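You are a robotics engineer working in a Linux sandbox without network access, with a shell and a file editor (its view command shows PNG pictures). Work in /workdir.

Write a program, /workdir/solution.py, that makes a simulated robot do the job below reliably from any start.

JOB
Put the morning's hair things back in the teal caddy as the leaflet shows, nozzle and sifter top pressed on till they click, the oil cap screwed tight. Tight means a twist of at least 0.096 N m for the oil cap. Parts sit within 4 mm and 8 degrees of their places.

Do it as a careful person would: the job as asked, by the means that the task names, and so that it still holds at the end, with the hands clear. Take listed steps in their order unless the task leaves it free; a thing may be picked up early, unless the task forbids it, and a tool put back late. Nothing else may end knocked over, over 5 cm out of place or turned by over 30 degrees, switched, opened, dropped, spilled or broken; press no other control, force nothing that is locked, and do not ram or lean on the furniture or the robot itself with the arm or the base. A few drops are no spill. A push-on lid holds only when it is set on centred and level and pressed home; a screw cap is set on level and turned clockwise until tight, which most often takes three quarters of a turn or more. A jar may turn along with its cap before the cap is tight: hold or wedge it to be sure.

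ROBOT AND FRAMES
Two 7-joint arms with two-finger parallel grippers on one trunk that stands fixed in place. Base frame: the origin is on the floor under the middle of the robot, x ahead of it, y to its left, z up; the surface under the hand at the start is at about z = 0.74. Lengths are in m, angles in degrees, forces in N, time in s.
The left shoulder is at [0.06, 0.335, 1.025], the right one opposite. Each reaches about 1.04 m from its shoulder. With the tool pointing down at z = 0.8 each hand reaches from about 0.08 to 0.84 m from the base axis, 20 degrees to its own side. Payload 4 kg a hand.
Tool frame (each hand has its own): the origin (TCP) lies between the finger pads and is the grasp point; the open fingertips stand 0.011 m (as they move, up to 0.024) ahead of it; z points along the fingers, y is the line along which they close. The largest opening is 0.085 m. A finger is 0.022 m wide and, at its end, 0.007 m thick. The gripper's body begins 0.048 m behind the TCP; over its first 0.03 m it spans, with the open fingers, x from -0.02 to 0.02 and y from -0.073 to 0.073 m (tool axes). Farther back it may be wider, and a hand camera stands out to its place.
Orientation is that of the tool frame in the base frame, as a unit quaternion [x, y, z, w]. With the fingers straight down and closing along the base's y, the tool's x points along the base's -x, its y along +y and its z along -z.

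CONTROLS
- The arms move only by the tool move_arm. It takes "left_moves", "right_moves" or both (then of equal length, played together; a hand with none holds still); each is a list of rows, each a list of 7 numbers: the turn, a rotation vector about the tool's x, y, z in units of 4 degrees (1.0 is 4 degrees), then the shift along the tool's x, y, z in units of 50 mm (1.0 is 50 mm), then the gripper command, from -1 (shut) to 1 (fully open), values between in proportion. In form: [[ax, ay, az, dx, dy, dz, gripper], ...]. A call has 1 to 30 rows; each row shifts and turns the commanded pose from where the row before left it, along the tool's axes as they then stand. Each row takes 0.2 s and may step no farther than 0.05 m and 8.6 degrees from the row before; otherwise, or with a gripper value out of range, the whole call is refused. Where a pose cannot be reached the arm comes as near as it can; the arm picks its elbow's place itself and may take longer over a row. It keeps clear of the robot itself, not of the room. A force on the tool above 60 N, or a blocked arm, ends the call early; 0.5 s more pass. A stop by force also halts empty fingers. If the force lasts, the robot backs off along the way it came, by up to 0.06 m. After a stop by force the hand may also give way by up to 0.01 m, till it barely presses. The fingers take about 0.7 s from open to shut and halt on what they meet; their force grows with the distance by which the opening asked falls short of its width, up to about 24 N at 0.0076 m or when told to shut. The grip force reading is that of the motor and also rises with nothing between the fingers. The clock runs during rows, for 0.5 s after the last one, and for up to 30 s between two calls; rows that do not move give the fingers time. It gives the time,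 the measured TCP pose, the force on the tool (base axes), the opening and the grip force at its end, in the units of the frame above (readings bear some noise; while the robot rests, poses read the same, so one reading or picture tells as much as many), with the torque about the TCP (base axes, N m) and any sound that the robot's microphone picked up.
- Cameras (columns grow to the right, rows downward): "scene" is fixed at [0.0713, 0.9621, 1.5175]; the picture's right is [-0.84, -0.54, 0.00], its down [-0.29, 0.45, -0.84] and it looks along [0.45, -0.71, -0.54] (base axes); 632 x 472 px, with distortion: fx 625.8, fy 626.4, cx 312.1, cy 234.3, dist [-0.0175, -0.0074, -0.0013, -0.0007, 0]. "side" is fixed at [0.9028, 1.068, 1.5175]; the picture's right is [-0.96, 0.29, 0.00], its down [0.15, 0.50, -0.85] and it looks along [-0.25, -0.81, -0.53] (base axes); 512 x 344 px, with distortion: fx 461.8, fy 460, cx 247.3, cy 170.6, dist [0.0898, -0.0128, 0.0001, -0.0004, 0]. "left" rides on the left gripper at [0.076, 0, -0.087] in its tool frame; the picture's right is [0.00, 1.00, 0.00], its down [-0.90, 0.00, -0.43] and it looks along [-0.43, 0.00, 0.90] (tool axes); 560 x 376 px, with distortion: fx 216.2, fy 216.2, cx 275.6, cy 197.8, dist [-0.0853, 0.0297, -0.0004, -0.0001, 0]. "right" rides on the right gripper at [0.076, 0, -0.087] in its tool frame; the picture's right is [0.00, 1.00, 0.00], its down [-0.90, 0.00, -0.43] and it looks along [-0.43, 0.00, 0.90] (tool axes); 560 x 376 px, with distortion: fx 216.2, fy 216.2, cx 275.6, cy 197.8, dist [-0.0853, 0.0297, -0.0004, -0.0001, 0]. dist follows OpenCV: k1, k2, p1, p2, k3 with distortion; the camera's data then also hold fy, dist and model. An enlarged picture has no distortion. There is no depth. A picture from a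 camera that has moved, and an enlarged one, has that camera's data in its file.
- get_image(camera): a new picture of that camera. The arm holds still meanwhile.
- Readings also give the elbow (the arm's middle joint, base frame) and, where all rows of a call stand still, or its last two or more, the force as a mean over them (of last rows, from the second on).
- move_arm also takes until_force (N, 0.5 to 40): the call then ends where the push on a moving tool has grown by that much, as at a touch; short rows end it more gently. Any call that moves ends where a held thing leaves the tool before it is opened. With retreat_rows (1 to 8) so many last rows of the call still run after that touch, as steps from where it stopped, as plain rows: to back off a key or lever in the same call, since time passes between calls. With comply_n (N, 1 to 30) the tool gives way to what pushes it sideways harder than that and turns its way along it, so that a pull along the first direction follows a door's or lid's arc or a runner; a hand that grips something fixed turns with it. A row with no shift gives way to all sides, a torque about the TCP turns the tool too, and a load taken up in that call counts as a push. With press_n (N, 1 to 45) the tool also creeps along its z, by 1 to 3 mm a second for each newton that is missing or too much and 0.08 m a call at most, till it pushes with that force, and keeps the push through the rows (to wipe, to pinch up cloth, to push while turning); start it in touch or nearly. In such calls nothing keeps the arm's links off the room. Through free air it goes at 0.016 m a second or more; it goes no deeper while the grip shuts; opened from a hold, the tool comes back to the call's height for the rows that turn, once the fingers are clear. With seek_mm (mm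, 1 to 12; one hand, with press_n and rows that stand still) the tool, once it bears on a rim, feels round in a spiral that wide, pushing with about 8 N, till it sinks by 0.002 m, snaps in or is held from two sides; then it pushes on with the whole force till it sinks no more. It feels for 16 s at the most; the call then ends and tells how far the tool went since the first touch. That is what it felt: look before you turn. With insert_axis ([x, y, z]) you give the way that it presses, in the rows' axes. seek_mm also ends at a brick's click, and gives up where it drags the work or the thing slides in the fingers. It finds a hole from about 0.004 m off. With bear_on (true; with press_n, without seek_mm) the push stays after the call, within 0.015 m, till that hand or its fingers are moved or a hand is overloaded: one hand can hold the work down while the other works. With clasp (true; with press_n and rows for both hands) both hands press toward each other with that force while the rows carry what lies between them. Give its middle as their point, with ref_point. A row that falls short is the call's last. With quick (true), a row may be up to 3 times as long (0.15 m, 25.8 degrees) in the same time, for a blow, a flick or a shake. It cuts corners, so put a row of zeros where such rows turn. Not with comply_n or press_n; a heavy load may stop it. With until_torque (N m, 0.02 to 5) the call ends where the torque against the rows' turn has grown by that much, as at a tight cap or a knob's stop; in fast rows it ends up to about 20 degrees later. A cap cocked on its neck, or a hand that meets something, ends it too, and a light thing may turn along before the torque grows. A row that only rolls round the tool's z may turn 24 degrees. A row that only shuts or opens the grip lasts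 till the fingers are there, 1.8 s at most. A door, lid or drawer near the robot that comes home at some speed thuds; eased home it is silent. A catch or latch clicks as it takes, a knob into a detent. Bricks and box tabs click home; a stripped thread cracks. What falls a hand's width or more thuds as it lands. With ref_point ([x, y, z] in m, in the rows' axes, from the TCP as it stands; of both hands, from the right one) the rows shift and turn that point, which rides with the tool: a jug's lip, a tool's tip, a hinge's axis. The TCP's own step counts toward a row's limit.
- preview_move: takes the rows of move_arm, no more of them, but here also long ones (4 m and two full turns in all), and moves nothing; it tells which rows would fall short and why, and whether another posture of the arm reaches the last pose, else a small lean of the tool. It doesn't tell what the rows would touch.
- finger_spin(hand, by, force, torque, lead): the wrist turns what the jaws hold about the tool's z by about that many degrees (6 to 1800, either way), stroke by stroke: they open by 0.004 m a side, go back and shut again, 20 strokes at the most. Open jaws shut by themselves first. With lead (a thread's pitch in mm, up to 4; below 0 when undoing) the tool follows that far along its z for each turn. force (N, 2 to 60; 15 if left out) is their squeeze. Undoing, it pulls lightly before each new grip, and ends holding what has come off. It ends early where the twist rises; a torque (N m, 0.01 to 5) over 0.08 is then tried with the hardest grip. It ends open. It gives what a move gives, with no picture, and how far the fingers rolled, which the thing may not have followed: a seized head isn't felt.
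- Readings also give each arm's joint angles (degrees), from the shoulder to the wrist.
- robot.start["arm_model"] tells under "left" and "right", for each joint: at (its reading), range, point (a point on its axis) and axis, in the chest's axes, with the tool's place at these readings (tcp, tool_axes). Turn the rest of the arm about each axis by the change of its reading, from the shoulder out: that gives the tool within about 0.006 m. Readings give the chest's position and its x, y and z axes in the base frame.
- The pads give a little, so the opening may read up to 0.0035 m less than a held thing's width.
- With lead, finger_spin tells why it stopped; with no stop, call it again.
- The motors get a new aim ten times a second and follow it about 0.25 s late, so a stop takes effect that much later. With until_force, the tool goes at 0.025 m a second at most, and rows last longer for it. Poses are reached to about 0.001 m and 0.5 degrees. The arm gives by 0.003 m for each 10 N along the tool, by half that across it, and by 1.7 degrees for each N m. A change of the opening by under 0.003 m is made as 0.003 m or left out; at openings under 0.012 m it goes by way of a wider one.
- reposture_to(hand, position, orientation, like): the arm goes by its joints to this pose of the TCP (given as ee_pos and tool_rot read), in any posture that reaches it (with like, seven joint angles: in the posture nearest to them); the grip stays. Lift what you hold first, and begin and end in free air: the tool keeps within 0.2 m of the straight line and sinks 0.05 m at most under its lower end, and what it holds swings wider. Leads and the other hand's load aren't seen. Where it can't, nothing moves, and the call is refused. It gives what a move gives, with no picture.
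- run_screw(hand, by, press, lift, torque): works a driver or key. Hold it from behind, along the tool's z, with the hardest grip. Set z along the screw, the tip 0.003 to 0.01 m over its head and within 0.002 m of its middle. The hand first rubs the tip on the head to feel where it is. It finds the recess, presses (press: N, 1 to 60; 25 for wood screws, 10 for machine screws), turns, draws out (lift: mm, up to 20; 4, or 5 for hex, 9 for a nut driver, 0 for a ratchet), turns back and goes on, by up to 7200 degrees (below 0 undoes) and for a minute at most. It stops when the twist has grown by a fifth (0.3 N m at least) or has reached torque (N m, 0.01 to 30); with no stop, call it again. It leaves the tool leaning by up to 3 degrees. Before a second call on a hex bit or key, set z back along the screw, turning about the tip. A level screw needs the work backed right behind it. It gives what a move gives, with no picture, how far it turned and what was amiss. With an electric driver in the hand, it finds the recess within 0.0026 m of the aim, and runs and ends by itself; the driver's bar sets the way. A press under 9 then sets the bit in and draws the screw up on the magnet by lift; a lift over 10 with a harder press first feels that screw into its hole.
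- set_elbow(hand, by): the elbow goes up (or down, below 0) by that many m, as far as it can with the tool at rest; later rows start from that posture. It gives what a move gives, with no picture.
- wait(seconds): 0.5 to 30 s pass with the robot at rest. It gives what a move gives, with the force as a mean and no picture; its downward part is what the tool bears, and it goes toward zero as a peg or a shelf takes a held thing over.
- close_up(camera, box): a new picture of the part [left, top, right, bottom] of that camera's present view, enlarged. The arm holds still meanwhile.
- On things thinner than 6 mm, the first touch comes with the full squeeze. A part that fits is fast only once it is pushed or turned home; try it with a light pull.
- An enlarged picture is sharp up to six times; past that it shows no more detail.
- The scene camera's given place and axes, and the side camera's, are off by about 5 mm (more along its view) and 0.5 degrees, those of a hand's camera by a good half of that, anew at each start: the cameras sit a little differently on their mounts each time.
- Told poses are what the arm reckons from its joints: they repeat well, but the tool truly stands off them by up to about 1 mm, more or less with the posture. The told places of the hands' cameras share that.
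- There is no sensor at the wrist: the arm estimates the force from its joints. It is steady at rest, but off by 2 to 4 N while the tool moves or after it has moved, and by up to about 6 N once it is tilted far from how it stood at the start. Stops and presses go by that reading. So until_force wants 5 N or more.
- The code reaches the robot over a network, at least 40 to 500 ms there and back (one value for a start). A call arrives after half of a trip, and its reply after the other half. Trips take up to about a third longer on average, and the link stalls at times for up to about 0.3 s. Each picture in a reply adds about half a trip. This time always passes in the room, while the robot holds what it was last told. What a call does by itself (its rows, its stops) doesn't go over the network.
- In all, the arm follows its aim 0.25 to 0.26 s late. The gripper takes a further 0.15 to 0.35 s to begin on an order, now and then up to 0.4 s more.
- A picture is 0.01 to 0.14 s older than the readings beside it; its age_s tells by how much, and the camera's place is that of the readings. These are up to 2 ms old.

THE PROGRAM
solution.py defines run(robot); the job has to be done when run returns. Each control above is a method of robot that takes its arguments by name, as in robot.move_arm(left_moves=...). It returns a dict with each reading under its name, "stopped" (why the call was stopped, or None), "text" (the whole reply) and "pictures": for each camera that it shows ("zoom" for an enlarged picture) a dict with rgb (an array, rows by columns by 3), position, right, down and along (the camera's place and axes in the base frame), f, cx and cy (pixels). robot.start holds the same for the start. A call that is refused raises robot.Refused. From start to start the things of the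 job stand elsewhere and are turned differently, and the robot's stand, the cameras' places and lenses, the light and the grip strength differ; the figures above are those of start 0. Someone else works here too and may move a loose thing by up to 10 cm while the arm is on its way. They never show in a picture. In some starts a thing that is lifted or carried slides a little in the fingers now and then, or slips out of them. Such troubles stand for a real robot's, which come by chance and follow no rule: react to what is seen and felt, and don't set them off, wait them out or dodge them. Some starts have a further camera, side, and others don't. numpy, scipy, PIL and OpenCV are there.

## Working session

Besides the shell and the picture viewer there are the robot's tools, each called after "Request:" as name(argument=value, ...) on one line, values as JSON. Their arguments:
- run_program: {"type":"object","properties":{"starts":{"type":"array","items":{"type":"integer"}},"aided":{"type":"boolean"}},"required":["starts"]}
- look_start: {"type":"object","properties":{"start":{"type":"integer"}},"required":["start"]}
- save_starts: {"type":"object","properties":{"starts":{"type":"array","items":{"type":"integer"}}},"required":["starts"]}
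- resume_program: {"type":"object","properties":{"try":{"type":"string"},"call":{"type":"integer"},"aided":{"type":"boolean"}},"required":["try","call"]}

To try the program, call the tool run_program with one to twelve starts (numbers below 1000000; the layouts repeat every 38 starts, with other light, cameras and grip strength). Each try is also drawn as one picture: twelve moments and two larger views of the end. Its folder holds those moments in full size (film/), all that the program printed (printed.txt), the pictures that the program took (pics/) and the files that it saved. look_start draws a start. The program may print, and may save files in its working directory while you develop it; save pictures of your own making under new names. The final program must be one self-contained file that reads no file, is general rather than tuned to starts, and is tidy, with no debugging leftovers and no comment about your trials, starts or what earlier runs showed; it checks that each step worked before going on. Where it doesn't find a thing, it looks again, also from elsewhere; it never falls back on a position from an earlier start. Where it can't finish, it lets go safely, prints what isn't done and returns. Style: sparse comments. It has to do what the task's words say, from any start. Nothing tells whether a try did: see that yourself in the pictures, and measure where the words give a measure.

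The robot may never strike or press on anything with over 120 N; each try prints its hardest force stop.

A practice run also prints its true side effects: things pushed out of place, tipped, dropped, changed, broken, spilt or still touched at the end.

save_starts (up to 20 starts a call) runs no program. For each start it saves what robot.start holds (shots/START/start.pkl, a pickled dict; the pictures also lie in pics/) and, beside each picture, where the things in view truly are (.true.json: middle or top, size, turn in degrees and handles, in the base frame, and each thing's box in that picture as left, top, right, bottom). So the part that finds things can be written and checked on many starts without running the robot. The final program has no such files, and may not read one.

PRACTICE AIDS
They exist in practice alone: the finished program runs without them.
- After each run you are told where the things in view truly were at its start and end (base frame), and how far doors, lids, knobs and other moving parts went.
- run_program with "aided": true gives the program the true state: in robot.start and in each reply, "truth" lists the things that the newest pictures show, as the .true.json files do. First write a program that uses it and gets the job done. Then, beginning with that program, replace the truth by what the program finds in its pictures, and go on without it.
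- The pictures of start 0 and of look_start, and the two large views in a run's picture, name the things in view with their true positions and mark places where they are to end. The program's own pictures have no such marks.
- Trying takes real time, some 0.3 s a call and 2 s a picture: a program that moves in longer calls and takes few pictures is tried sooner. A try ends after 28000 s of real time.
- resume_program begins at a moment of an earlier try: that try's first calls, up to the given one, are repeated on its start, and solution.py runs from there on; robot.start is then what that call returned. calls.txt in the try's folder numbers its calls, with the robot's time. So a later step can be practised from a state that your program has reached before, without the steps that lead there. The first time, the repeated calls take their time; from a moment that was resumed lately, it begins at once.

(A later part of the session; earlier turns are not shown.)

```bash
cd /workdir && cat src/a_geometry.py src/b_vision.py
```

```text
"""Put the hair things back in the caddy, in the order that the leaflet shows.

Lengths are in millimetres and angles in degrees. A pose is a 4x4 matrix, or a stack of them.
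"""
from copy import copy
from itertools import product

import cv2
import numpy as np
from numpy.linalg import inv, norm
from scipy.ndimage import gaussian_filter1d
from scipy.optimize import least_squares
from scipy.spatial.transform import Rotation

X, Y, Z = range(3)
STAND, LIE, UPSIDE_DOWN = (0, 0), (90, 0), (180, 0)
TABLE = 740
PLAY = 8  # between each open pad and the thing
HOVER = 20  # between a carried thing and the mouth that it goes into
THREAD = 3  # the oil cap's pitch
TIGHT = 0.096  # N m
DETOUR = 45  # what setting a thing down and picking it up again costs the planner


class Trouble(Exception):
    """A step did not go as planned."""


# ---------------------------------------------------------------- poses

def pose(turn=(0, 0, 0), at=(0, 0, 0)):
    turn, at = np.broadcast_arrays(np.asarray(turn, float), np.asarray(at, float))
    T = np.zeros(turn.shape[:-1] + (4, 4))
    T[..., :3, :3] = Rotation.from_rotvec(np.radians(turn).reshape(-1, 3)).as_matrix().reshape(turn.shape + (3,))
    T[..., :3, 3], T[..., 3, 3] = at, 1
    return T


def about(axis, angle):
    return pose(np.multiply.outer(angle, np.eye(3)[axis]))


def along(axis, distance):
    return pose(at=np.multiply.outer(distance, np.eye(3)[axis]))


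def from_axes(axes, metres):
    return pose(Rotation.from_matrix(np.transpose(axes)).as_rotvec(degrees=True), 1000 * np.array(metres))


def apply(T, points):
    return np.asarray(points) @ T[..., :3, :3].swapaxes(-1, -2) + T[..., None, :3, 3]


def turn_of(T):
    return Rotation.from_matrix(T[..., :3, :3]).as_rotvec(degrees=True)


def apart(A, B):
    """Distance and angle between two poses."""
    D = inv(A) @ B
    return norm(D[..., :3, 3], axis=-1), norm(turn_of(D), axis=-1)


def blend(A, B, share):
    D = inv(A) @ B
    return A @ pose(np.multiply.outer(share, turn_of(D)), np.multiply.outer(share, D[:3, 3]))


def upright(T):
    return pose((0, 0, np.degrees(np.arctan2(T[Y, X], T[X, X]))), T[:3, 3])


def angle_between(a, b):
    return np.degrees(np.arctan2(norm(np.cross(a, b), axis=-1), np.sum(a * b, -1)))


def wrap(angle, period=360):
    return (angle + period / 2) % period - period / 2


def grid(*ranges):
    return [values.ravel() for values in np.meshgrid(*ranges, indexing='ij')]


# ---------------------------------------------------------------- shapes

class Part:
    """A closed surface through a stack of rings, with a rounded box around it."""

    def __init__(self, rings, corner=0):
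        rings = np.array(rings, float)
        count, n = rings.shape[:2]
        self.points = np.vstack([rings.reshape(-1, 3), rings[0].mean(0), rings[-1].mean(0)])
        i, j, last = np.arange(n), (np.arange(n) + 1) % n, (count - 1) * n
        faces = [np.c_[j, i, np.full(n, count * n)], np.c_[last + i, last + j, np.full(n, count * n + 1)]]
        for k in range(0, last, n):
            faces += [k + np.c_[i, j, n + j], k + np.c_[i, n + j, n + i]]
        self.faces = np.vstack(faces)
        low, high = self.points.min(0), self.points.max(0)
        self.box = pose(at=(low + high) / 2), (high - low) / 2, corner


def lathe(profile, x=0, y=0):
    a = np.arange(32) * np.pi / 16
    rings = [np.c_[x + r * np.cos(a), y + r * np.sin(a), np.full(32, z)] for r, z in profile]
    return Part(rings, max(r for r, _ in profile))


def block(profile, x=0, y=0, corner=0):
    quarter = np.radians([0, 30, 60, 90] if corner else [0])
    signs = (1, 1), (-1, 1), (-1, -1), (1, -1)
    return Part([[(x + sx * (a - corner) + corner * np.cos(t + k * np.pi / 2),
                   y + sy * (b - corner) + corner * np.sin(t + k * np.pi / 2), z)
                  for k, (sx, sy) in enumerate(signs) for t in quarter] for a, b, z in profile], corner)


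def pebble(half, height, radius):
    t = np.radians([0, 30, 60, 90])
    sizes, rises = half - radius * (1 - np.sin(t)), radius * (1 - np.cos(t))
    return block(np.r_[np.c_[sizes, sizes, rises], np.c_[sizes, sizes, height - rises][::-1]], corner=radius)


def oval(profile, z):
    t = np.arange(32) * np.pi / 16
    return Part([np.c_[a * np.cos(t), np.full(32, y), z - b * np.sin(t)] for a, b, y in profile])


def well(x, y, top, a, b=None, wall=4.5):
    profile = (wall, 14), (wall, top), (2, top), (0, top - 2), (0, 14)
    if b is None:
        return lathe([(a + out, z) for out, z in profile], x, y)
    return block([(a + out, b + out, z) for out, z in profile], x, y)


def box_distance(points, box):
    centre, half, corner = box
    d = np.abs((points - centre[:3, 3]) @ centre[:3, :3]) - half
    a, b = d[..., 0] + corner, d[..., 1] + corner
    side = np.hypot(np.maximum(a, 0), np.maximum(b, 0)) + np.minimum(np.maximum(a, b), 0) - corner
    return np.hypot(np.maximum(side, 0), np.maximum(d[..., 2], 0)) + np.minimum(np.maximum(side, d[..., 2]), 0)


class Thing:
    """A rigid thing. Its z runs up from its foot when it is in the caddy, where -y is the front.

    parts: what shows clear edges and the colour (hue range and least saturation); vague: what does
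    not; rests: the tilt and the turn about z of each way in which it can stand or lie; step: the least
    turn about z that leaves its outline the same (0 if it is round); levels: how high it may be found.
    """

    def __init__(self, name, parts, colour, vague=(), rests=(STAND,), step=0, levels=(0, 6)):
        self.name, self.colour, self.step, self.levels = name, colour, step, levels
        self.parts, self.plain = [*parts, *vague], len(parts)
        self.tinted = np.vstack([part.points for part in parts])
        starts = np.cumsum([0] + [len(part.points) for part in self.parts])
        self.points = np.vstack([part.points for part in self.parts])
        self.faces = np.vstack([part.faces + start for part, start in zip(self.parts, starts)])
        a, b, c = self.points[self.faces.T]
        self.normals = np.cross(b - a, c - a)
        self.normals /= norm(self.normals, axis=1, keepdims=True)
        ends = np.sort(np.vstack([self.faces[:, pair] for pair in ([0, 1], [1, 2], [2, 0])]), 1)
        order = np.lexsort(ends.T).reshape(-1, 2)
        order = order[ends[order[:, 0], 0] < starts[len(parts)]]
        self.edges, self.sides = ends[order[:, 0]], order % len(self.faces)
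        self.solid = self.faces[:, 0] < starts[len(parts)]
        self.creased = np.sum(self.normals[self.sides[:, 0]] * self.normals[self.sides[:, 1]], 1) < 0.85
        self.height = self.points[:, Z].max()
        self.middle = along(Z, self.height / 2)
        self.radius = norm(self.points - self.middle[:3, 3], axis=1).max()
        self.rests = [self.resting(*way) for way in rests]
        self.base, self.local, self.lost = None, None, False

    def resting(self, tilt, spin):
        """The poses on the table, over all headings, with the middle above the origin."""
        T = about(X, -tilt) @ about(Z, spin) @ inv(self.middle)
        T = along(Z, TABLE - apply(T, [*self.points, (0, 0, 0)])[:, Z].min()) @ T
        return about(Z, np.arange(0, 360 if tilt % 180 else self.step or 1, 12)) @ T

    @property
    def pose(self):
        return self.local if self.base is None else self.base.pose @ self.local

    @pose.setter
    def pose(self, T):
        self.local = T if self.base is None else inv(self.base.pose) @ T

    @property
    def centre(self):
        return (self.pose @ self.middle)[:3, 3]

    def ride_on(self, base):
        T = self.pose
        self.base = base
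        self.pose = T

    def boxes(self):
        T = self.pose
        return [(T @ part.box[0], *part.box[1:]) for part in self.parts]


# ---------------------------------------------------------------- vision

class Camera:
    """What is learnt about a camera: how it sits on its mount, and its colour cast. It is true to noise mm."""

    def __init__(self, noise):
        self.mount, self.white, self.noise = np.eye(4), None, noise


class View:
    """One picture. The spheres are those of the robot, whose part of the picture is left out."""

    def __init__(self, picture, camera, spheres):
        self.camera, self.rgb = camera, picture['rgb']
        self.told = from_axes([picture[key] for key in ('right', 'down', 'along')], picture['position'])
        self.focal = np.array([picture['f'], picture.get('fy', picture['f'])])
        self.principal = np.array([picture['cx'], picture['cy']])
        self.dist = picture.get('dist')
        self.size = np.array(self.rgb.shape[1::-1])
        self.smooth = cv2.GaussianBlur(np.log(self.rgb.astype(np.float32) + 25), (0, 0), 0.8)
        self.clear = self.beside(*spheres)
        self.masks = {}
        if camera.white is None:
            x, y = grid(np.arange(350, 800, 15), np.arange(-450, 450, 15))
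            table = self.project(np.c_[x, y, np.full(len(x), TABLE)])
            seen = self.at(self.rgb, table[self.shows(table)]).astype(float) + 1
            camera.white = np.median(seen / seen.mean(1, keepdims=True), 0)

    @property
    def pose(self):
        return self.told @ self.camera.mount

    @property
    def eye(self):
        return self.pose[:3, 3]

    def project(self, points):
        T = self.pose
        local = (points - T[:3, 3]) @ T[:3, :3]
        u = local[..., :2] / np.maximum(local[..., 2:], 1)
        if self.dist is not None:
            k1, k2, p1, p2 = self.dist[:4]
            x, y = u[..., :1], u[..., 1:]
            r2 = np.minimum(x * x + y * y, 3)
            u = u * (1 + k1 * r2 + k2 * r2 * r2) + np.concatenate(
                [2 * p1 * x * y + p2 * (r2 + 2 * x * x), p1 * (r2 + 2 * y * y) + 2 * p2 * x * y], -1)
        return u * self.focal + self.principal

    def rays(self, pixels):
        u = (np.reshape(pixels, (-1, 2)) - self.principal) / self.focal
        if self.dist is not None:
            u = cv2.undistortPoints(u[:, None], np.eye(3), np.array(self.dist, float))[:, 0]
        rays = np.c_[u, np.ones(len(u))] @ self.pose[:3, :3].T
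        return rays / norm(rays, axis=1, keepdims=True)

    def scale(self, point):
        """Pixels per millimetre at a point."""
        return self.focal[0] / max((point - self.eye) @ self.pose[:3, Z], 1)

    def beside(self, centres, radii):
        v, u = np.mgrid[2:self.size[1]:4, 2:self.size[0]:4]
        offsets, radii = centres - self.eye, radii + 2.5
        far = norm(offsets, axis=1)
        keep = far > radii + 15
        limit = np.sqrt(far[keep] ** 2 - radii[keep] ** 2)
        hit = (self.rays(np.dstack([u, v])) @ offsets[keep].T > limit).any(1).reshape(u.shape)
        return cv2.resize(hit.astype(np.float32), tuple(self.size)) < 0.3

    def at(self, image, pixels):
        u = np.clip(np.round(pixels), 0, self.size - 1).astype(int)
        return image[u[..., 1], u[..., 0]]

    def shows(self, pixels):
        return ((pixels > 3) & (pixels < self.size - 4)).all(-1) & self.at(self.clear, pixels)

    def mask(self, colour, filled=True):
        if (colour, filled) not in self.masks:
            balanced = cv2.GaussianBlur(self.rgb / np.float32(255 * self.camera.white), (0, 0), 0.5)
            hue, saturation, value = cv2.split(cv2.cvtColor(balanced, cv2.COLOR_RGB2HSV))
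            mask = np.uint8(np.any([(hue > low) & (hue < high) & (saturation > least) & (value > 0.12)
                                    for low, high, least in np.reshape(colour, (-1, 3))], 0))
            if filled:
                borders = cv2.findContours(mask, cv2.RETR_EXTERNAL, cv2.CHAIN_APPROX_SIMPLE)[0]
                cv2.drawContours(mask, borders, -1, 1, -1)
            self.masks[colour, filled] = mask
        return self.masks[colour, filled]

    def hides(self, thing, T, points, vague=True):
        """Which of the points lie behind the thing when it is at T."""
        eye = apply(inv(T), [self.eye])[0]
        rays = apply(inv(T), points) - eye
        lengths = norm(rays, axis=1, keepdims=True)
        hidden = norm(np.cross(rays / lengths, thing.middle[:3, 3] - eye), axis=1) < thing.radius
        if hidden.any():
            triangles = thing.points[thing.faces] - eye
            triangles = triangles[(np.sum(thing.normals * triangles[:, 0], 1) < -1e-3) & (thing.solid | vague)]
            rays = np.float32(rays * (1 - 0.8 / lengths))[hidden].T
            a, b, c = np.float32(inv(triangles.swapaxes(1, 2))).swapaxes(0, 1) @ rays
            hidden[hidden] = ((a > 1e-4) & (b > 1e-4) & (c > -1e-4) & (a + b + c > 1)).any(0)
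        return hidden

    def visible(self, points, things):
        seen = self.shows(self.project(points))
        for thing, T in things:
            seen[seen] = ~self.hides(thing, T, points[seen])
        return seen

    def outline(self, thing, T, others=()):
        """Points of the thing along its visible edges, their pixels, and the edges' normals there."""
        corners = apply(T, thing.points)
        facing = np.sum(thing.normals @ T[:3, :3].T * (corners[thing.faces[:, 0]] - self.eye), 1) < 0
        a, b = facing[thing.sides.T]
        edges = thing.edges[(a != b) | (thing.creased & a)]
        pixels = self.project(corners)
        course = pixels[edges[:, 1]] - pixels[edges[:, 0]]
        lengths = norm(course, axis=1).clip(1e-6, 1500)
        total = np.cumsum(lengths)
        spots = np.arange(0.5, total[-1], np.clip(total[-1] / 600, 1.5, 8))
        k = np.searchsorted(total, spots)
        share = ((total[k] - spots) / lengths[k])[:, None]
        points = thing.points[edges[k, 0]] * share + thing.points[edges[k, 1]] * (1 - share)
        seen = self.visible(apply(T, points), others)
        seen[seen] = ~self.hides(thing, T, apply(T, points[seen]), vague=False)
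        points, course = points[seen], course[k[seen]]
        return points, self.project(apply(T, points)), course[:, ::-1] * [1, -1] / norm(course, axis=1, keepdims=True)

    def contrast(self, pixels, normals, reach, step):
        """Offsets along the normals, and how sharply the picture changes at each."""
        offsets = step * np.arange(-np.ceil(reach / step) - 1, np.ceil(reach / step) + 2)
        levels = 0
        for aside in (-1.5, 0, 1.5):
            line = (pixels + aside * normals[:, ::-1] * [1, -1])[:, None] + offsets[:, None] * normals[:, None]
            levels = levels + cv2.remap(self.smooth, np.float32(line), None, cv2.INTER_CUBIC,
                                        borderMode=cv2.BORDER_REPLICATE) / 3
        return offsets[1:-1], norm(levels[:, 2:] - levels[:, :-2], axis=2) / (2 * step)

    def nearest_edge(self, pixels, normals, reach):
        offsets, contrast = self.contrast(pixels, normals, reach + 0.5, 0.5)
        before, here, after = contrast[:, :-2], contrast[:, 1:-1], contrast[:, 2:]
        peak = (here > before) & (here >= after) & (here > 0.02)
        best = np.argmax(peak * np.minimum(here, 0.12) * np.exp(-2 * (offsets[1:-1] / reach) ** 2), 1)
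        pick = np.arange(len(pixels)), best
        bend = np.minimum(before[pick] - 2 * here[pick] + after[pick], -1e-9)
        return offsets[best + 1] + 0.25 * (before[pick] - after[pick]) / bend, peak[pick]


def edge_match(views, thing, T, others=(), slack=0.35):
    """The share of the thing's edges that the pictures show where they belong."""
    found = []
    for view in views:
        _, pixels, normals = view.outline(thing, T, others)
        if len(pixels) > 8:
            reach = max(1.0, slack * view.scale(T[:3, 3]))
            offset, peak = view.nearest_edge(pixels, normals, reach + 1)
            found.append(np.mean(peak & (np.abs(offset) < reach)))
    return np.mean(found) if found else 0


def fit(views, thing, T, spread, axes=None, others=()):
    """Move the thing from T onto the edges in the pictures.

    spread: how far off T may be, along and about the given axes (the thing's own if left out).
    """
    axes = T @ thing.middle if axes is None else axes
    spread, rng, x = np.array(spread, float), np.random.default_rng(0), np.zeros(6)

    def moved(x):
        return axes @ pose(x[..., 3:] * spread[3:], x[..., :3] * spread[:3]) @ inv(axes) @ T

    for search, reach in (1, 0), (0.4, 0), (0, 3), (0, 2), (0, 1.5):
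        terms = []
        for view in views:
            points, pixels, normals = view.outline(thing, moved(x), others)
            if len(points) > 8:
                nudged = view.project(apply(moved(x + 0.01 * np.eye(6)), points))
                terms.append((view, pixels, normals, np.sum((nudged - pixels) * normals, 2).T / 0.01))
        if not terms:
            break
        x = x + (search_step(terms, x, search, rng) if search else refine_step(terms, x, reach, axes[:3, 3]))
    return moved(x)


def best_fit(views, thing, trials, axes=None, others=()):
    """The best of several fits. A trial is a start, a spread, and by how much it has to win."""
    poses = [fit(views, thing, T, spread, axes, others) for T, spread, _ in trials]
    matches = np.array([edge_match(views + views[:1], thing, T, others) for T in poses])
    k = np.argmax(matches - [handicap for _, _, handicap in trials])
    return poses[k]


def search_step(terms, x, search, rng):
    """Try many small moves and close in on those that put the most edges on contrast."""
    tables = []
    for view, pixels, normals, slope in terms:
        every = slice(None, None, 1 + len(pixels) // 200)
        reach = np.clip(3 * search * np.percentile(norm(slope, axis=1), 90), 4, 150)
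        offsets, contrast = view.contrast(pixels[every], normals[every], reach, 1)
        strength = contrast / (contrast + 0.05)
        tables.append((strength - gaussian_filter1d(strength, 5), slope[every], len(offsets) // 2))
    trials = search * rng.normal(size=(3000, 6))
    for blur in (1 / 25, 1 / 40, 0, 0):
        score = -0.004 * np.sum((x + trials) ** 2, 1)
        for strength, slope, middle in tables:
            index = np.clip(trials @ slope.T + middle + 0.5, 0, 2 * middle).astype(int)
            strength = gaussian_filter1d(strength, max(0.6, blur * middle))
            score += strength[np.arange(len(slope)), index].mean(1) / len(tables)
        best = trials[np.argsort(-score)[:25]]
        trials = np.vstack([best, np.repeat(best, 40, 0) + search * max(3 * blur, 0.04) * rng.normal(size=(1000, 6))])
    return best[0]


def refine_step(terms, x, reach, place):
    slopes, misses, shares = [], [], []
    for view, pixels, normals, slope in terms:
        noise = max(0.5, view.camera.noise * view.scale(place))
        offset, found = view.nearest_edge(pixels, normals, 2 * reach * noise)
        slopes.append(slope[found] / noise)
        misses.append(offset[found] / noise)
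        shares.append(np.full(found.sum(), min(1, 40 / len(pixels))))
    slope, miss, share = np.vstack(slopes), np.hstack(misses), np.hstack(shares)
    step = np.zeros(6)
    for _ in range(6):
        weight = share / (1 + ((miss - slope @ step) / (0.6 * reach)) ** 2)
        step = np.linalg.solve(slope.T * weight @ slope + np.eye(6), slope.T @ (weight * miss) - x)
    return step


def evidence(view, thing, T):
    """How well a picture agrees with the thing being at T, and how much that picture counts."""
    hulls = [view.project(apply(T, part.points)) for part in thing.parts]
    low, high = np.vstack(hulls).min(0), np.vstack(hulls).max(0)
    if (high < 0).any() or (low > view.size).any() or (high - low > 3 * view.size).any():
        return 0, 0
    scale = view.scale(T[:3, 3])
    rim = int(np.clip(6 * scale, 3, 20))
    corner = np.floor(low).astype(int) - rim
    drawn = np.zeros(np.ceil(high - corner + rim).astype(int)[::-1], np.uint8)
    for k in np.argsort([-norm((T @ part.box[0])[:3, 3] - view.eye) for part in thing.parts]):
        cv2.fillConvexPoly(drawn, cv2.convexHull(np.int32(8 * (hulls[k] - corner))), 1 + int(k >= thing.plain), shift=3)
    around = (cv2.dilate(np.uint8(drawn == 1), np.ones((2 * rim + 1,) * 2, np.uint8)) > 0) & (drawn == 0)
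    (u0, v0), (u1, v1) = np.maximum(corner, 0), np.minimum(corner + drawn.shape[::-1], view.size)
    window, part = np.s_[v0:v1, u0:u1], np.s_[v0 - corner[1]:v1 - corner[1], u0 - corner[0]:u1 - corner[0]]
    inside, around = view.clear[window] & (drawn[part] == 1), view.clear[window] & around[part]
    shown = inside.sum() / (np.sum(drawn == 1) + 1)
    if shown < 0.3 or not around.any():
        return 0, 0
    weight = shown ** 2 * min(scale, 1.5)
    if thing.colour is None:
        return 1.5 * edge_match([view], thing, T, slack=1.0) - 0.3, weight
    mask = view.mask(thing.colour)[window]
    return mask[inside].mean() - mask[around].mean(), weight


def support(views, thing, T):
    scores, weights = np.transpose([evidence(view, thing, T) for view in views])
    return scores @ weights / (weights.sum() + 0.15)


def blobs(view, thing):
    """Pixels at which the middle of the thing's coloured part may be."""
    _, _, stats, centres = cv2.connectedComponentsWithStats(view.mask(thing.colour))
    size = np.ptp(thing.tinted, axis=0).max()
    for area, centre in zip(stats[1:, 4], centres[1:]):
        ray = view.rays(centre)[0]
        if area > 12 and ray[Z] < -0.2:
            scale = view.scale(view.eye + ray * (TABLE + 20 - view.eye[Z]) / ray[Z])
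            if 0.04 < area / (size * scale) ** 2 < 2:
                yield centre


def correlate(image, pattern, window):
    """How alike the image is to the pattern within the window, around each pixel."""
    window = np.float32(window / window.sum())
    pattern = pattern - np.sum(pattern * window)
    mean, square, product_ = (cv2.filter2D(values, -1, np.float32(kernel)) for values, kernel in (
        (image, window), (image ** 2, window), (image, pattern * window)))
    return product_ / np.sqrt((np.abs(square - mean ** 2) + 0.0002) * np.sum(pattern ** 2 * window))


def pale_spots(views, thing):
    """Poses for a thing with no colour: where the bright rim of its mouth shows, or its bright flank."""
    x, y = np.meshgrid(np.arange(250, 920, 1.5), np.arange(-600, 600, 1.5))
    u, v = 1.5 * np.mgrid[-45:46, -45:46][::-1]
    radius = np.hypot(u, v)
    patterns = [[(thing.rests[0][0], np.exp(-((radius - 15.2) / 2.5) ** 2), radius < 24)], []]
    for T in about(Z, np.arange(0, 180, 9)) @ thing.rests[1][0]:
        lengthwise, across = np.abs(u * T[X, Z] + v * T[Y, Z]), np.abs(u * T[Y, Z] - v * T[X, Z])
        patterns[1].append((T, (lengthwise < 55) & (across < 19), (lengthwise < 63) & (across < 28)))
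    for view, family in product(views, patterns[:1 + thing.lost]):
        pixels = view.project(np.dstack([x, y, np.full_like(x, apply(family[0][0], thing.points)[:, Z].max())]))
        flat = cv2.remap(view.smooth.mean(2), np.float32(pixels), None, cv2.INTER_LINEAR)
        matches = view.shows(pixels) * np.array([correlate(flat, bright, window) for _, bright, window in family])
        best = matches.max(0)
        for _ in range(3):
            row, column = np.unravel_index(best.argmax(), best.shape)
            T = family[matches[:, row, column].argmax()][0]
            yield from pose(at=(x[row, column], y[row, column], 0)) @ about(Z, [0, 180][:len(family)]) @ T
            cv2.circle(best, (int(column), int(row)), 15, 0, -1)


def guesses(views, thing, allowed):
    if thing.colour is None:
        yield from filter(allowed, pale_spots(views, thing))
        return
    for view in views:
        for pixel in blobs(view, thing):
            ray = view.rays(pixel)[0]
            for rests, level in product(thing.rests, thing.levels):
                rests = along(Z, level) @ rests
                spots = apply(rests, [(thing.tinted.min(0) + thing.tinted.max(0)) / 2])[:, 0]
                poses = pose(at=view.eye + np.outer((spots[:, Z] - view.eye[Z]) / ray[Z], ray) - spots) @ rests
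                if any(map(allowed, poses[::4])):
                    score, k = max((evidence(view, thing, T)[0], k) for k, T in enumerate(poses))
                    if score > 0.15:
                        yield poses[k]


def on_table(T):
    return 200 < T[X, 3] < 980 and abs(T[Y, 3]) < 700


def climb(views, thing, T, steps=(6, 3, 1.5)):
    """Slide and turn a guess on the table while the pictures agree with it better."""
    score = support(views, thing, T)
    lying = abs(T[Z, Z]) < 0.9
    for step in steps:
        heading = about(Z, np.degrees(np.arctan2(T[Y, Z], T[X, Z])) * lying)
        moves = [heading @ along(axis, way * step) @ inv(heading) for axis in (X, Y) for way in (-1, 1)]
        moves += [about(Z, way * step * 60 / max(thing.radius, 30)) for way in (-1, 1) if thing.step or lying]
        for move in moves * 2:
            for _ in range(4):
                centre = pose(at=(T @ thing.middle)[:3, 3])
                trial = centre @ move @ inv(centre) @ T
                better = support(views, thing, trial)
                if better <= score:
                    break
                score, T = better, trial
    return score, T


def spot(views, thing, allowed=on_table):
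    """The thing's likeliest pose on the table, and the support for it."""
    def odds(found):
        score, T = found
        unusual = np.abs(T[Z, :3] - thing.rests[0][0, Z, :3]).max() > 0.5
        return score - 0.12 * unusual - max(0, abs(T[Y, 3]) - 470) / 400

    ranked = sorted(((support(views, thing, T), T) for T in guesses(views, thing, allowed)), key=odds, reverse=True)
    distinct = []
    for score, T in ranked:
        if score > 0.5 * ranked[0][0] and all(
                norm(T[:3, 3] - other[:3, 3]) > 25 or apart(T, other)[1] > 45 for other in distinct):
            distinct.append(T)
    return max((climb(views, thing, T) for T in distinct[:4]), key=odds, default=(0, None))
```

```bash
cd /workdir && cat src/c_arm.py src/d_things.py
```

```text
# ---------------------------------------------------------------- arms

def fingertip(opening):
    """How far the fingertips stand ahead of the TCP."""
    return 24 - 57.15 + np.sqrt(57.15 ** 2 - (opening / 2 - 6) ** 2)


def hand_spheres(opening):
    """Rows of x, y, z and radius in the tool frame."""
    half, tip = opening / 2, fingertip(opening)
    side = [(x, half + 3.5, tip - back, 3.5) for x in (-7.5, 0, 7.5) for back in (3.5, 11, 18.5, 26, 33.5)]
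    side += [(x, half + y, tip, 0) for x in (-11, 11) for y in (0, 7)]
    side += [(x, half + 7, tip - back, 6.5) for x in (-4.5, 4.5) for back in (21, 32)]
    side += [(x, y, z, 11) for x in (-9, 9) for y, z in (
        (half + 6, tip - 47), (half + 22, tip - 47), (half / 2 + 38, tip / 2 - 56), (half / 2 + 14, tip / 2 - 54),
        (56, -70), (52, -88), (20, -60))]
    side += [(60, 22, -148, 30)]
    body = [(0, 0, z, r) for z, r in ((-90, 42), (-135, 46), (-180, 48), (-225, 48), (-270, 48))]
    body += [(-41, 0, -93, 19), (-41, 0, -110, 19), (82, 0, -97, 22), (55, 0, -104, 16)]
    return np.vstack([side, np.multiply(side, [1, -1, 1, 1]), body])


class Arm:
    def __init__(self, robot, name):
        self.robot, self.name = robot, name
        start, model = robot.start, robot.start['arm_model'][name]
        chest = from_axes(start['chest axes'], start['chest position'])
        self.zero = np.array(model['at'])
        self.pivots = apply(chest, 1000 * np.array(model['point']))
        self.axes = np.array(model['axis']) @ chest[:3, :3].T
        self.axes /= norm(self.axes, axis=1, keepdims=True)
        self.cross = np.cross(np.eye(3), self.axes[:, None])
        self.tool = chest @ from_axes(model['tool_axes'], model['tcp'])
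        self.shoulder, self.wrist = self.pivots[1], apply(inv(self.tool), self.pivots)[5]
        self.side = np.sign(self.shoulder[Y])
        self.home = np.array([330, 340 * self.side, 1150])
        self.heard = ''
        self.read(start)
        self.aim, self.asked, self.held = self.pose, 85, None

    def read(self, reply):
        name = self.name
        turn = Rotation.from_quat(reply[name + '_tool_rot']).as_rotvec(degrees=True)
        self.pose = pose(turn, 1000 * np.array(reply[name + '_ee_pos']))
        self.joints = np.array(reply[name + '_joint angles'])
        self.opening, self.squeeze = 1000 * reply[name + '_opening'], reply[name + '_gripper_force']
        self.force, self.torque = np.array(reply[name + '_force']), np.array(reply[name + '_wrist_torque'])
        self.stopped, self.fell_short = reply.get('stopped'), 'out of reach' in reply.get('text', '')
        self.heard += str(reply.get('heard', ''))

    @property
    def away(self):
        return norm(self.pose[:3, 3] - self.home)

    @property
    def clicked(self):
        return 'snap' in self.heard or 'click' in self.heard

    def forward(self, joints):
        """The tool's pose, a point on each joint's axis, and the axes."""
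        turn = np.radians(joints - self.zero)[..., None, None]
        links = np.zeros(turn.shape[:-2] + (4, 4))
        links[..., :3, :3] = R = np.eye(3) + np.sin(turn) * self.cross + (1 - np.cos(turn)) * (self.cross @ self.cross)
        links[..., :3, 3], links[..., 3, 3] = self.pivots - (R @ self.pivots[..., None])[..., 0], 1
        for k in range(1, 7):
            links[..., k, :, :] = links[..., k - 1, :, :] @ links[..., k, :, :]
        R = links[..., :3, :3]
        return (links[..., 6, :, :] @ self.tool, (R @ self.pivots[..., None])[..., 0] + links[..., :3, 3],
                (R @ self.axes[..., None])[..., 0])

    def newton(self, joints, goals, free, columns):
        """One step of the free joints toward the goals, and the error before it."""
        tools, pivots, axes = self.forward(joints)
        offset = (goals - tools)[..., :3, 3] / 300
        twist = np.cross(tools[..., :3, columns], goals[..., :3, columns], axis=-2).sum(-1) / min(len(columns), 2)
        moves = np.cross(axes, tools[..., None, :3, 3] - pivots) / 300
        if len(columns) == 1:
            axes = axes - axes @ tools[..., :3, Z, None] * tools[..., None, :3, Z]
        slope = np.concatenate([moves, axes], -1) * np.array(free)[:, None]
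        error = np.concatenate([offset, twist], -1)
        step = slope @ np.linalg.solve(slope.swapaxes(-1, -2) @ slope + 1e-4 * np.eye(6), error[..., None])
        step = np.degrees(step[..., 0])
        return joints + step / np.maximum(1, np.abs(step).max(-1, keepdims=True) / 20), norm(error, axis=-1)

    def natural(self, goals):
        """Joint angles with the elbow on top; NaN where there are none."""
        reach = apply(goals, [self.wrist])[..., 0, :] - self.shoulder
        joints = np.tile([0., 40, 0, 70, 0, 70, 0], reach.shape[:-1] + (1,))
        joints[..., 0] = np.degrees(np.arctan2(reach[..., Y], reach[..., X])) * self.axes[0, Z]
        for _ in range(14):
            joints, error = self.newton(joints, goals, (1, 1, 0, 1, 1, 1, 0), [Z])
        tools, _, axes = self.forward(joints)
        now, then = tools[..., :3, X], goals[..., :3, X]
        joints[..., 6] = np.degrees(np.arctan2(np.sum(np.cross(now, then) * axes[..., 6, :], -1), np.sum(now * then, -1)))
        found = (error < 2e-3) & (np.sum(tools[..., :3, Z] * goals[..., :3, Z], -1) > 0)
        return np.where(found[..., None], joints, np.nan)

    def follow(self, tools):
        """The joint angles that the arm is expected to take along a path."""
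        joints, path = self.joints, []
        for tool in tools:
            for _ in range(3):
                joints = self.newton(joints, tool, (1,) * 7, [X, Y, Z])[0]
            path.append(joints)

    @staticmethod
    def strain(joints):
        """A cost that grows near the joints' limits and near a straight elbow or wrist."""
        limits = np.array([[-130, -60, -140, 9, -140, 14, -163], [130, 110, 140, 139, 140, 112, 163]])
        easy = np.array([[-100, -40, -110, 52, -100, 34, -123], [100, 90, 110, 119, 100, 92, 123]])
        excess = ((joints[..., None, :] - easy) / (limits - easy)).max(-2).clip(0)
        return np.where((excess < 1).all(-1), np.sum((3 * excess) ** 2, -1), np.inf)

    def spheres(self, joints=None, opening=None, tools=None, load=True):
        """Centres and radii that cover the arm, the hand and what it holds."""
        modelled, pivots, _ = self.forward(self.joints if joints is None else joints)
        if tools is None:
            tools = self.pose if joints is None else modelled
        hand = hand_spheres(self.opening if opening is None else opening)
        if self.held and load:
            skin = apply(self.held.local, self.held.skin)
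            hand = np.vstack([hand, np.c_[skin, np.zeros(len(skin))]])
        share = np.linspace(0, 1, 7)[:, None]
        links = [pivots[..., [a], :] * (1 - share) + pivots[..., [b], :] * share for a, b in ((1, 3), (3, 5))]
        return np.concatenate([apply(tools, hand[:, :3]), *links], -2), np.r_[hand[:, 3], np.full(14, 55)]

    def send(self, steps, **options):
        command = self.asked / 42.5 - 1
        rows = [[*map(float, turn_of(step) / 4), *map(float, step[:3, 3] / 50), float(command)] for step in steps]
        self.read(self.robot.move_arm(**{self.name + '_moves': rows}, **options))

    def move(self, tools, stride=45, **options):
        """Pass through the poses. The robot keeps its own commanded pose, which aim keeps track of."""
        path = [self.aim]
        for tool in tools:
            distance, angle = apart(path[-1], tool)
            count = 1 + int(max(distance / stride, angle / 8.4))
            path += list(blend(path[-1], tool, np.arange(1, count + 1) / count))
        steps = inv(path[:-1]) @ path[1:]
        for k in range(0, len(steps), 30):
            self.send(steps[k:k + 30], **options)
            if self.stopped or self.fell_short:
                break
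        astray = self.stopped or self.fell_short or np.dot((1, 2), apart(path[-1], self.pose)) > 15
        self.aim = self.pose if astray else blend(path[-1], self.pose, 0.4)
        self.check_hold()

    def go(self, tool, within=2.0, stride=25):
        """Move straight to a pose through free air."""
        for _ in range(3):
            distance, angle = apart(self.pose, tool)
            if distance < within and angle < within / 2.5 + 0.2:
                return
            self.move([tool], stride)
            missing = (tool - self.pose)[:3, 3]
            if self.stopped or norm(missing) > 3 and self.force @ missing < -5 * norm(missing):
                break
        distance, angle = apart(self.pose, tool)
        if distance > 3 or angle > 2:
            raise Trouble(f'the {self.name} hand did not get where it was sent')

    def feel(self, tool, force=8, stride=10):
        """Move straight toward a pose until something is touched; returns how far short it ended."""
        self.move([tool], stride, until_force=force)
        return apart(self.pose, tool)[0]

    def press(self, force, seek=0):
        """Press straight down, feeling round for the way in if there is a width to seek."""
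        options = {'seek_mm': int(seek)} if seek else {}
        self.send([np.eye(4)] * 10, press_n=force, insert_axis=[*map(float, -self.pose[Z, :3])], **options)
        self.aim = self.pose

    def grip(self, opening):
        self.asked = np.clip(opening, 0, 85)
        self.send([np.eye(4)])

    def rest(self):
        self.read(self.robot.wait(seconds=0.5))

    def raise_elbow(self):
        self.read(self.robot.set_elbow(hand=self.name, by=0.15))

    def untwist(self):
        """Rise into free air and take up the natural posture."""
        self.move([along(Z, max(0, 1000 - self.aim[Z, 3])) @ self.aim], 25)
        turn, like = Rotation.from_matrix(self.pose[:3, :3]).as_quat(), np.nan_to_num(self.natural(self.pose))
        self.read(self.robot.reposture_to(hand=self.name, position=(self.pose[:3, 3] / 1000).tolist(),
                                          orientation=turn.tolist(), like=like.tolist()))
        self.aim = self.pose
        self.check_hold()

    def let_go(self):
        thing, self.held = self.held, None
        thing.ride_on(None)

    def check_hold(self):
        if self.held and (self.opening < self.width - 4.5 or 'left the' in str(self.stopped)):
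            thing = self.held
            thing.lost, thing.levels = True, (0, 6, 14)
            self.let_go()
            raise Trouble(f'the {thing.name} slipped out of the fingers')


# ---------------------------------------------------------------- the things

class Grips:
    """Tool poses in a thing's frame: turned about its axis by spin, and by pitch about the closing line.

    The axis passes between the pads at the given height, inset from the fingertips.
    """

    def __init__(self, width, back, spin, pitch, height, inset, cost):
        self.width, self.back, self.spin, self.pitch, self.cost = width, back, spin, pitch, cost
        self.poses = along(Z, height) @ about(Z, spin) @ about(Y, 180 + pitch) @ along(Z, inset - fingertip(width))


class Item(Thing):
    """A thing that goes in the caddy.

    seat: where its foot ends on its parent; depth: how far it overlaps the parent there, and snug: how
    much of that is a close fit; symmetry: the least turn that leaves it as the leaflet shows. top and
    side: the grip's width, the least height of the pads (top) or their height (side), and the spins that suit.
    """

    def __init__(self, name, parts, colour, parent, seat, depth, top, side, symmetry=15, joint=None, printed=False,
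                 swivels=False, snug=None, **more):
        super().__init__(name, parts, colour, **more)
        self.parent, self.offset, self.depth, self.symmetry = parent, pose(at=seat), depth, symmetry
        self.printed, self.facing_known, self.swivels = printed, not printed, swivels
        self.joint, self.snug, self.placed, self.fast = joint, snug or depth, False, False
        width, low, spins = top
        inset = min(15, (self.height - low) / 2 - 3)
        spin, pitch = grid(spins, np.arange(-32, 33, 8))
        rise = inset * np.cos(np.radians(pitch)) + 11 * np.abs(np.sin(np.radians(pitch)))
        back, cost = self.height - low + 25, (pitch / 9) ** 2
        self.top = Grips(width, back, spin, pitch, low + rise, inset, cost)
        self.under = Grips(width, 50, spin, 180 + pitch, min(low + 6, 16) - rise, inset, cost)
        width, height, spins = side
        spin, way, lean, inset = grid(spins, (-90, 90), (-20, -10, 0, 10, 20), (14, 9, 6, 3.5, 1.5))
        self.side = Grips(width, 65, spin, way + lean, height, inset, (lean / 9) ** 2 + 12 / inset)
        self.skin = np.vstack([apply(centre, [(x, y, z) for z in np.linspace(-c, c, int(c / 7) + 2) for x, y in (
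            (a, 0), (0, b), (-a, 0), (0, -b), *[(i * (a - 0.3 * r), j * (b - 0.3 * r)) for i in (-1, 1) for j in (-1, 1)])])
            for centre, (a, b, c), r in (part.box for part in self.parts)])

    @property
    def seat(self):
        return self.parent.pose @ self.offset

    def grips_at(self, T):
        return self.top if T[Z, Z] > 0.7 else self.under if T[Z, Z] < -0.7 else self.side


def catalogue():
    """The caddy, the wooden rest, and the items in the leaflet's order."""
    any_way, square = np.arange(0, 360, 15), np.arange(0, 360, 90)
    caddy = Thing('caddy', [block([(120, 70, 2), (120, 70, 13.5)], corner=2), well(-82, -30, 42, 20.5, 20.5),
                            well(0, -34, 34, 26.8), well(82, -30, 42, 21.8), well(-45, 42, 69, 8.8),
                            well(45, 42, 59, 11.8, 3.8, wall=5)], (140, 178, 0.12), step=180, levels=[0])
    rest = Thing('wooden rest', [block([(50, 90, 0), (50, 90, 6)])], ((26, 42, 0.2), (208, 245, 0.2)), step=180, levels=[0])
    bottle = Item('oil bottle', [pebble(19.8, 86, 3), lathe([(10.1, 86), (10.1, 108), (6.1, 108), (5, 70)])],
                  (8, 32, 0.45), caddy, (-82, -30, 14), 28, (40, 56, square), (40, 24, square), 180, printed=True,
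                  rests=(STAND, LIE), step=90)
    nozzle = Item('nozzle', [lathe([(5, 0), (6.2, 1.5), (6.2, 7), (10.2, 7), (10.2, 10), (6, 10), (6, 21), (1.9, 29)])],
                  (90, 138, 0.22), bottle, (0, 0, 101), 7, (12.5, 12, any_way), (20.4, -0.5, any_way),
                  joint='click', rests=(STAND, (110, 0)))
    cap = Item('oil cap', [lathe([(14.7, 0), (14.7, 42.5), (13.2, 44)])], (35, 58, 0.45),
               bottle, (0, 0, 96), 34, (29, 20, any_way), (29, 5, any_way), joint='screw', snug=15,
               rests=(STAND, LIE, UPSIDE_DOWN))
    shaker = Item('powder shaker', [lathe([(21, 1), (21, 106), (17, 106), (17, 117), (13.4, 117), (13.4, 95)])],
                  None, caddy, (82, -30, 14), 28, (42, 74, any_way), (42, 40, any_way), 360, printed=True,
                  swivels=True, rests=(STAND, LIE))
    sifter = Item('sifter top', [lathe([(21, 0), (21, 18), (19, 20)])], (322, 355, 0.22),
                  shaker, (0, 0, 106), 11, (42, 2.5, any_way), (42, 0, any_way), joint='click', rests=(STAND, LIE, UPSIDE_DOWN))
    jar = Item('hair band jar', [lathe([(26.9, 45.5), (26.9, 56.3), (25.6, 58)])], (177, 198, 0.35),
               caddy, (0, -34, 14), 20, (54, 40, any_way), (51, 20, any_way),
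               vague=[lathe([(25.7, 0), (25.7, 45.5)])], rests=(STAND, LIE, UPSIDE_DOWN))
    brush = Item('hairbrush', [lathe([(6.2, 0), (8.1, 1.7), (8.1, 97.7)]), oval([(23.2, 39.8, 0), (23.2, 39.8, 7.7)], 129.5)],
                 (8, 30, 0.45), caddy, (-45, 42, 14), 55, (46, 115, (90, 270)), (16, 66, any_way), 360,
                 swivels=True, vague=[oval([(20, 34, -17), (19, 34, 0)], 130)], rests=(LIE, (85, 180), (83, 90), (83, 270)), step=360)
    comb = Item('comb', [block([(8, 3, 0), (11, 3, 3), (11, 3, 78)]), block([(6, 3, 78), (6, 3, 175)], x=-5)],
                (208, 245, 0.25), caddy, (45, 42, 14), 45, (6, 140, (0, 180)), (22, 62, (90, 270)), 360,
                vague=[block([(14, 2, 79), (14, 2, 174)], x=15)], rests=(LIE, (90, 180)), step=360, levels=(0, 16))
    return caddy, rest, [bottle, nozzle, cap, shaker, sifter, jar, brush, comb]
```

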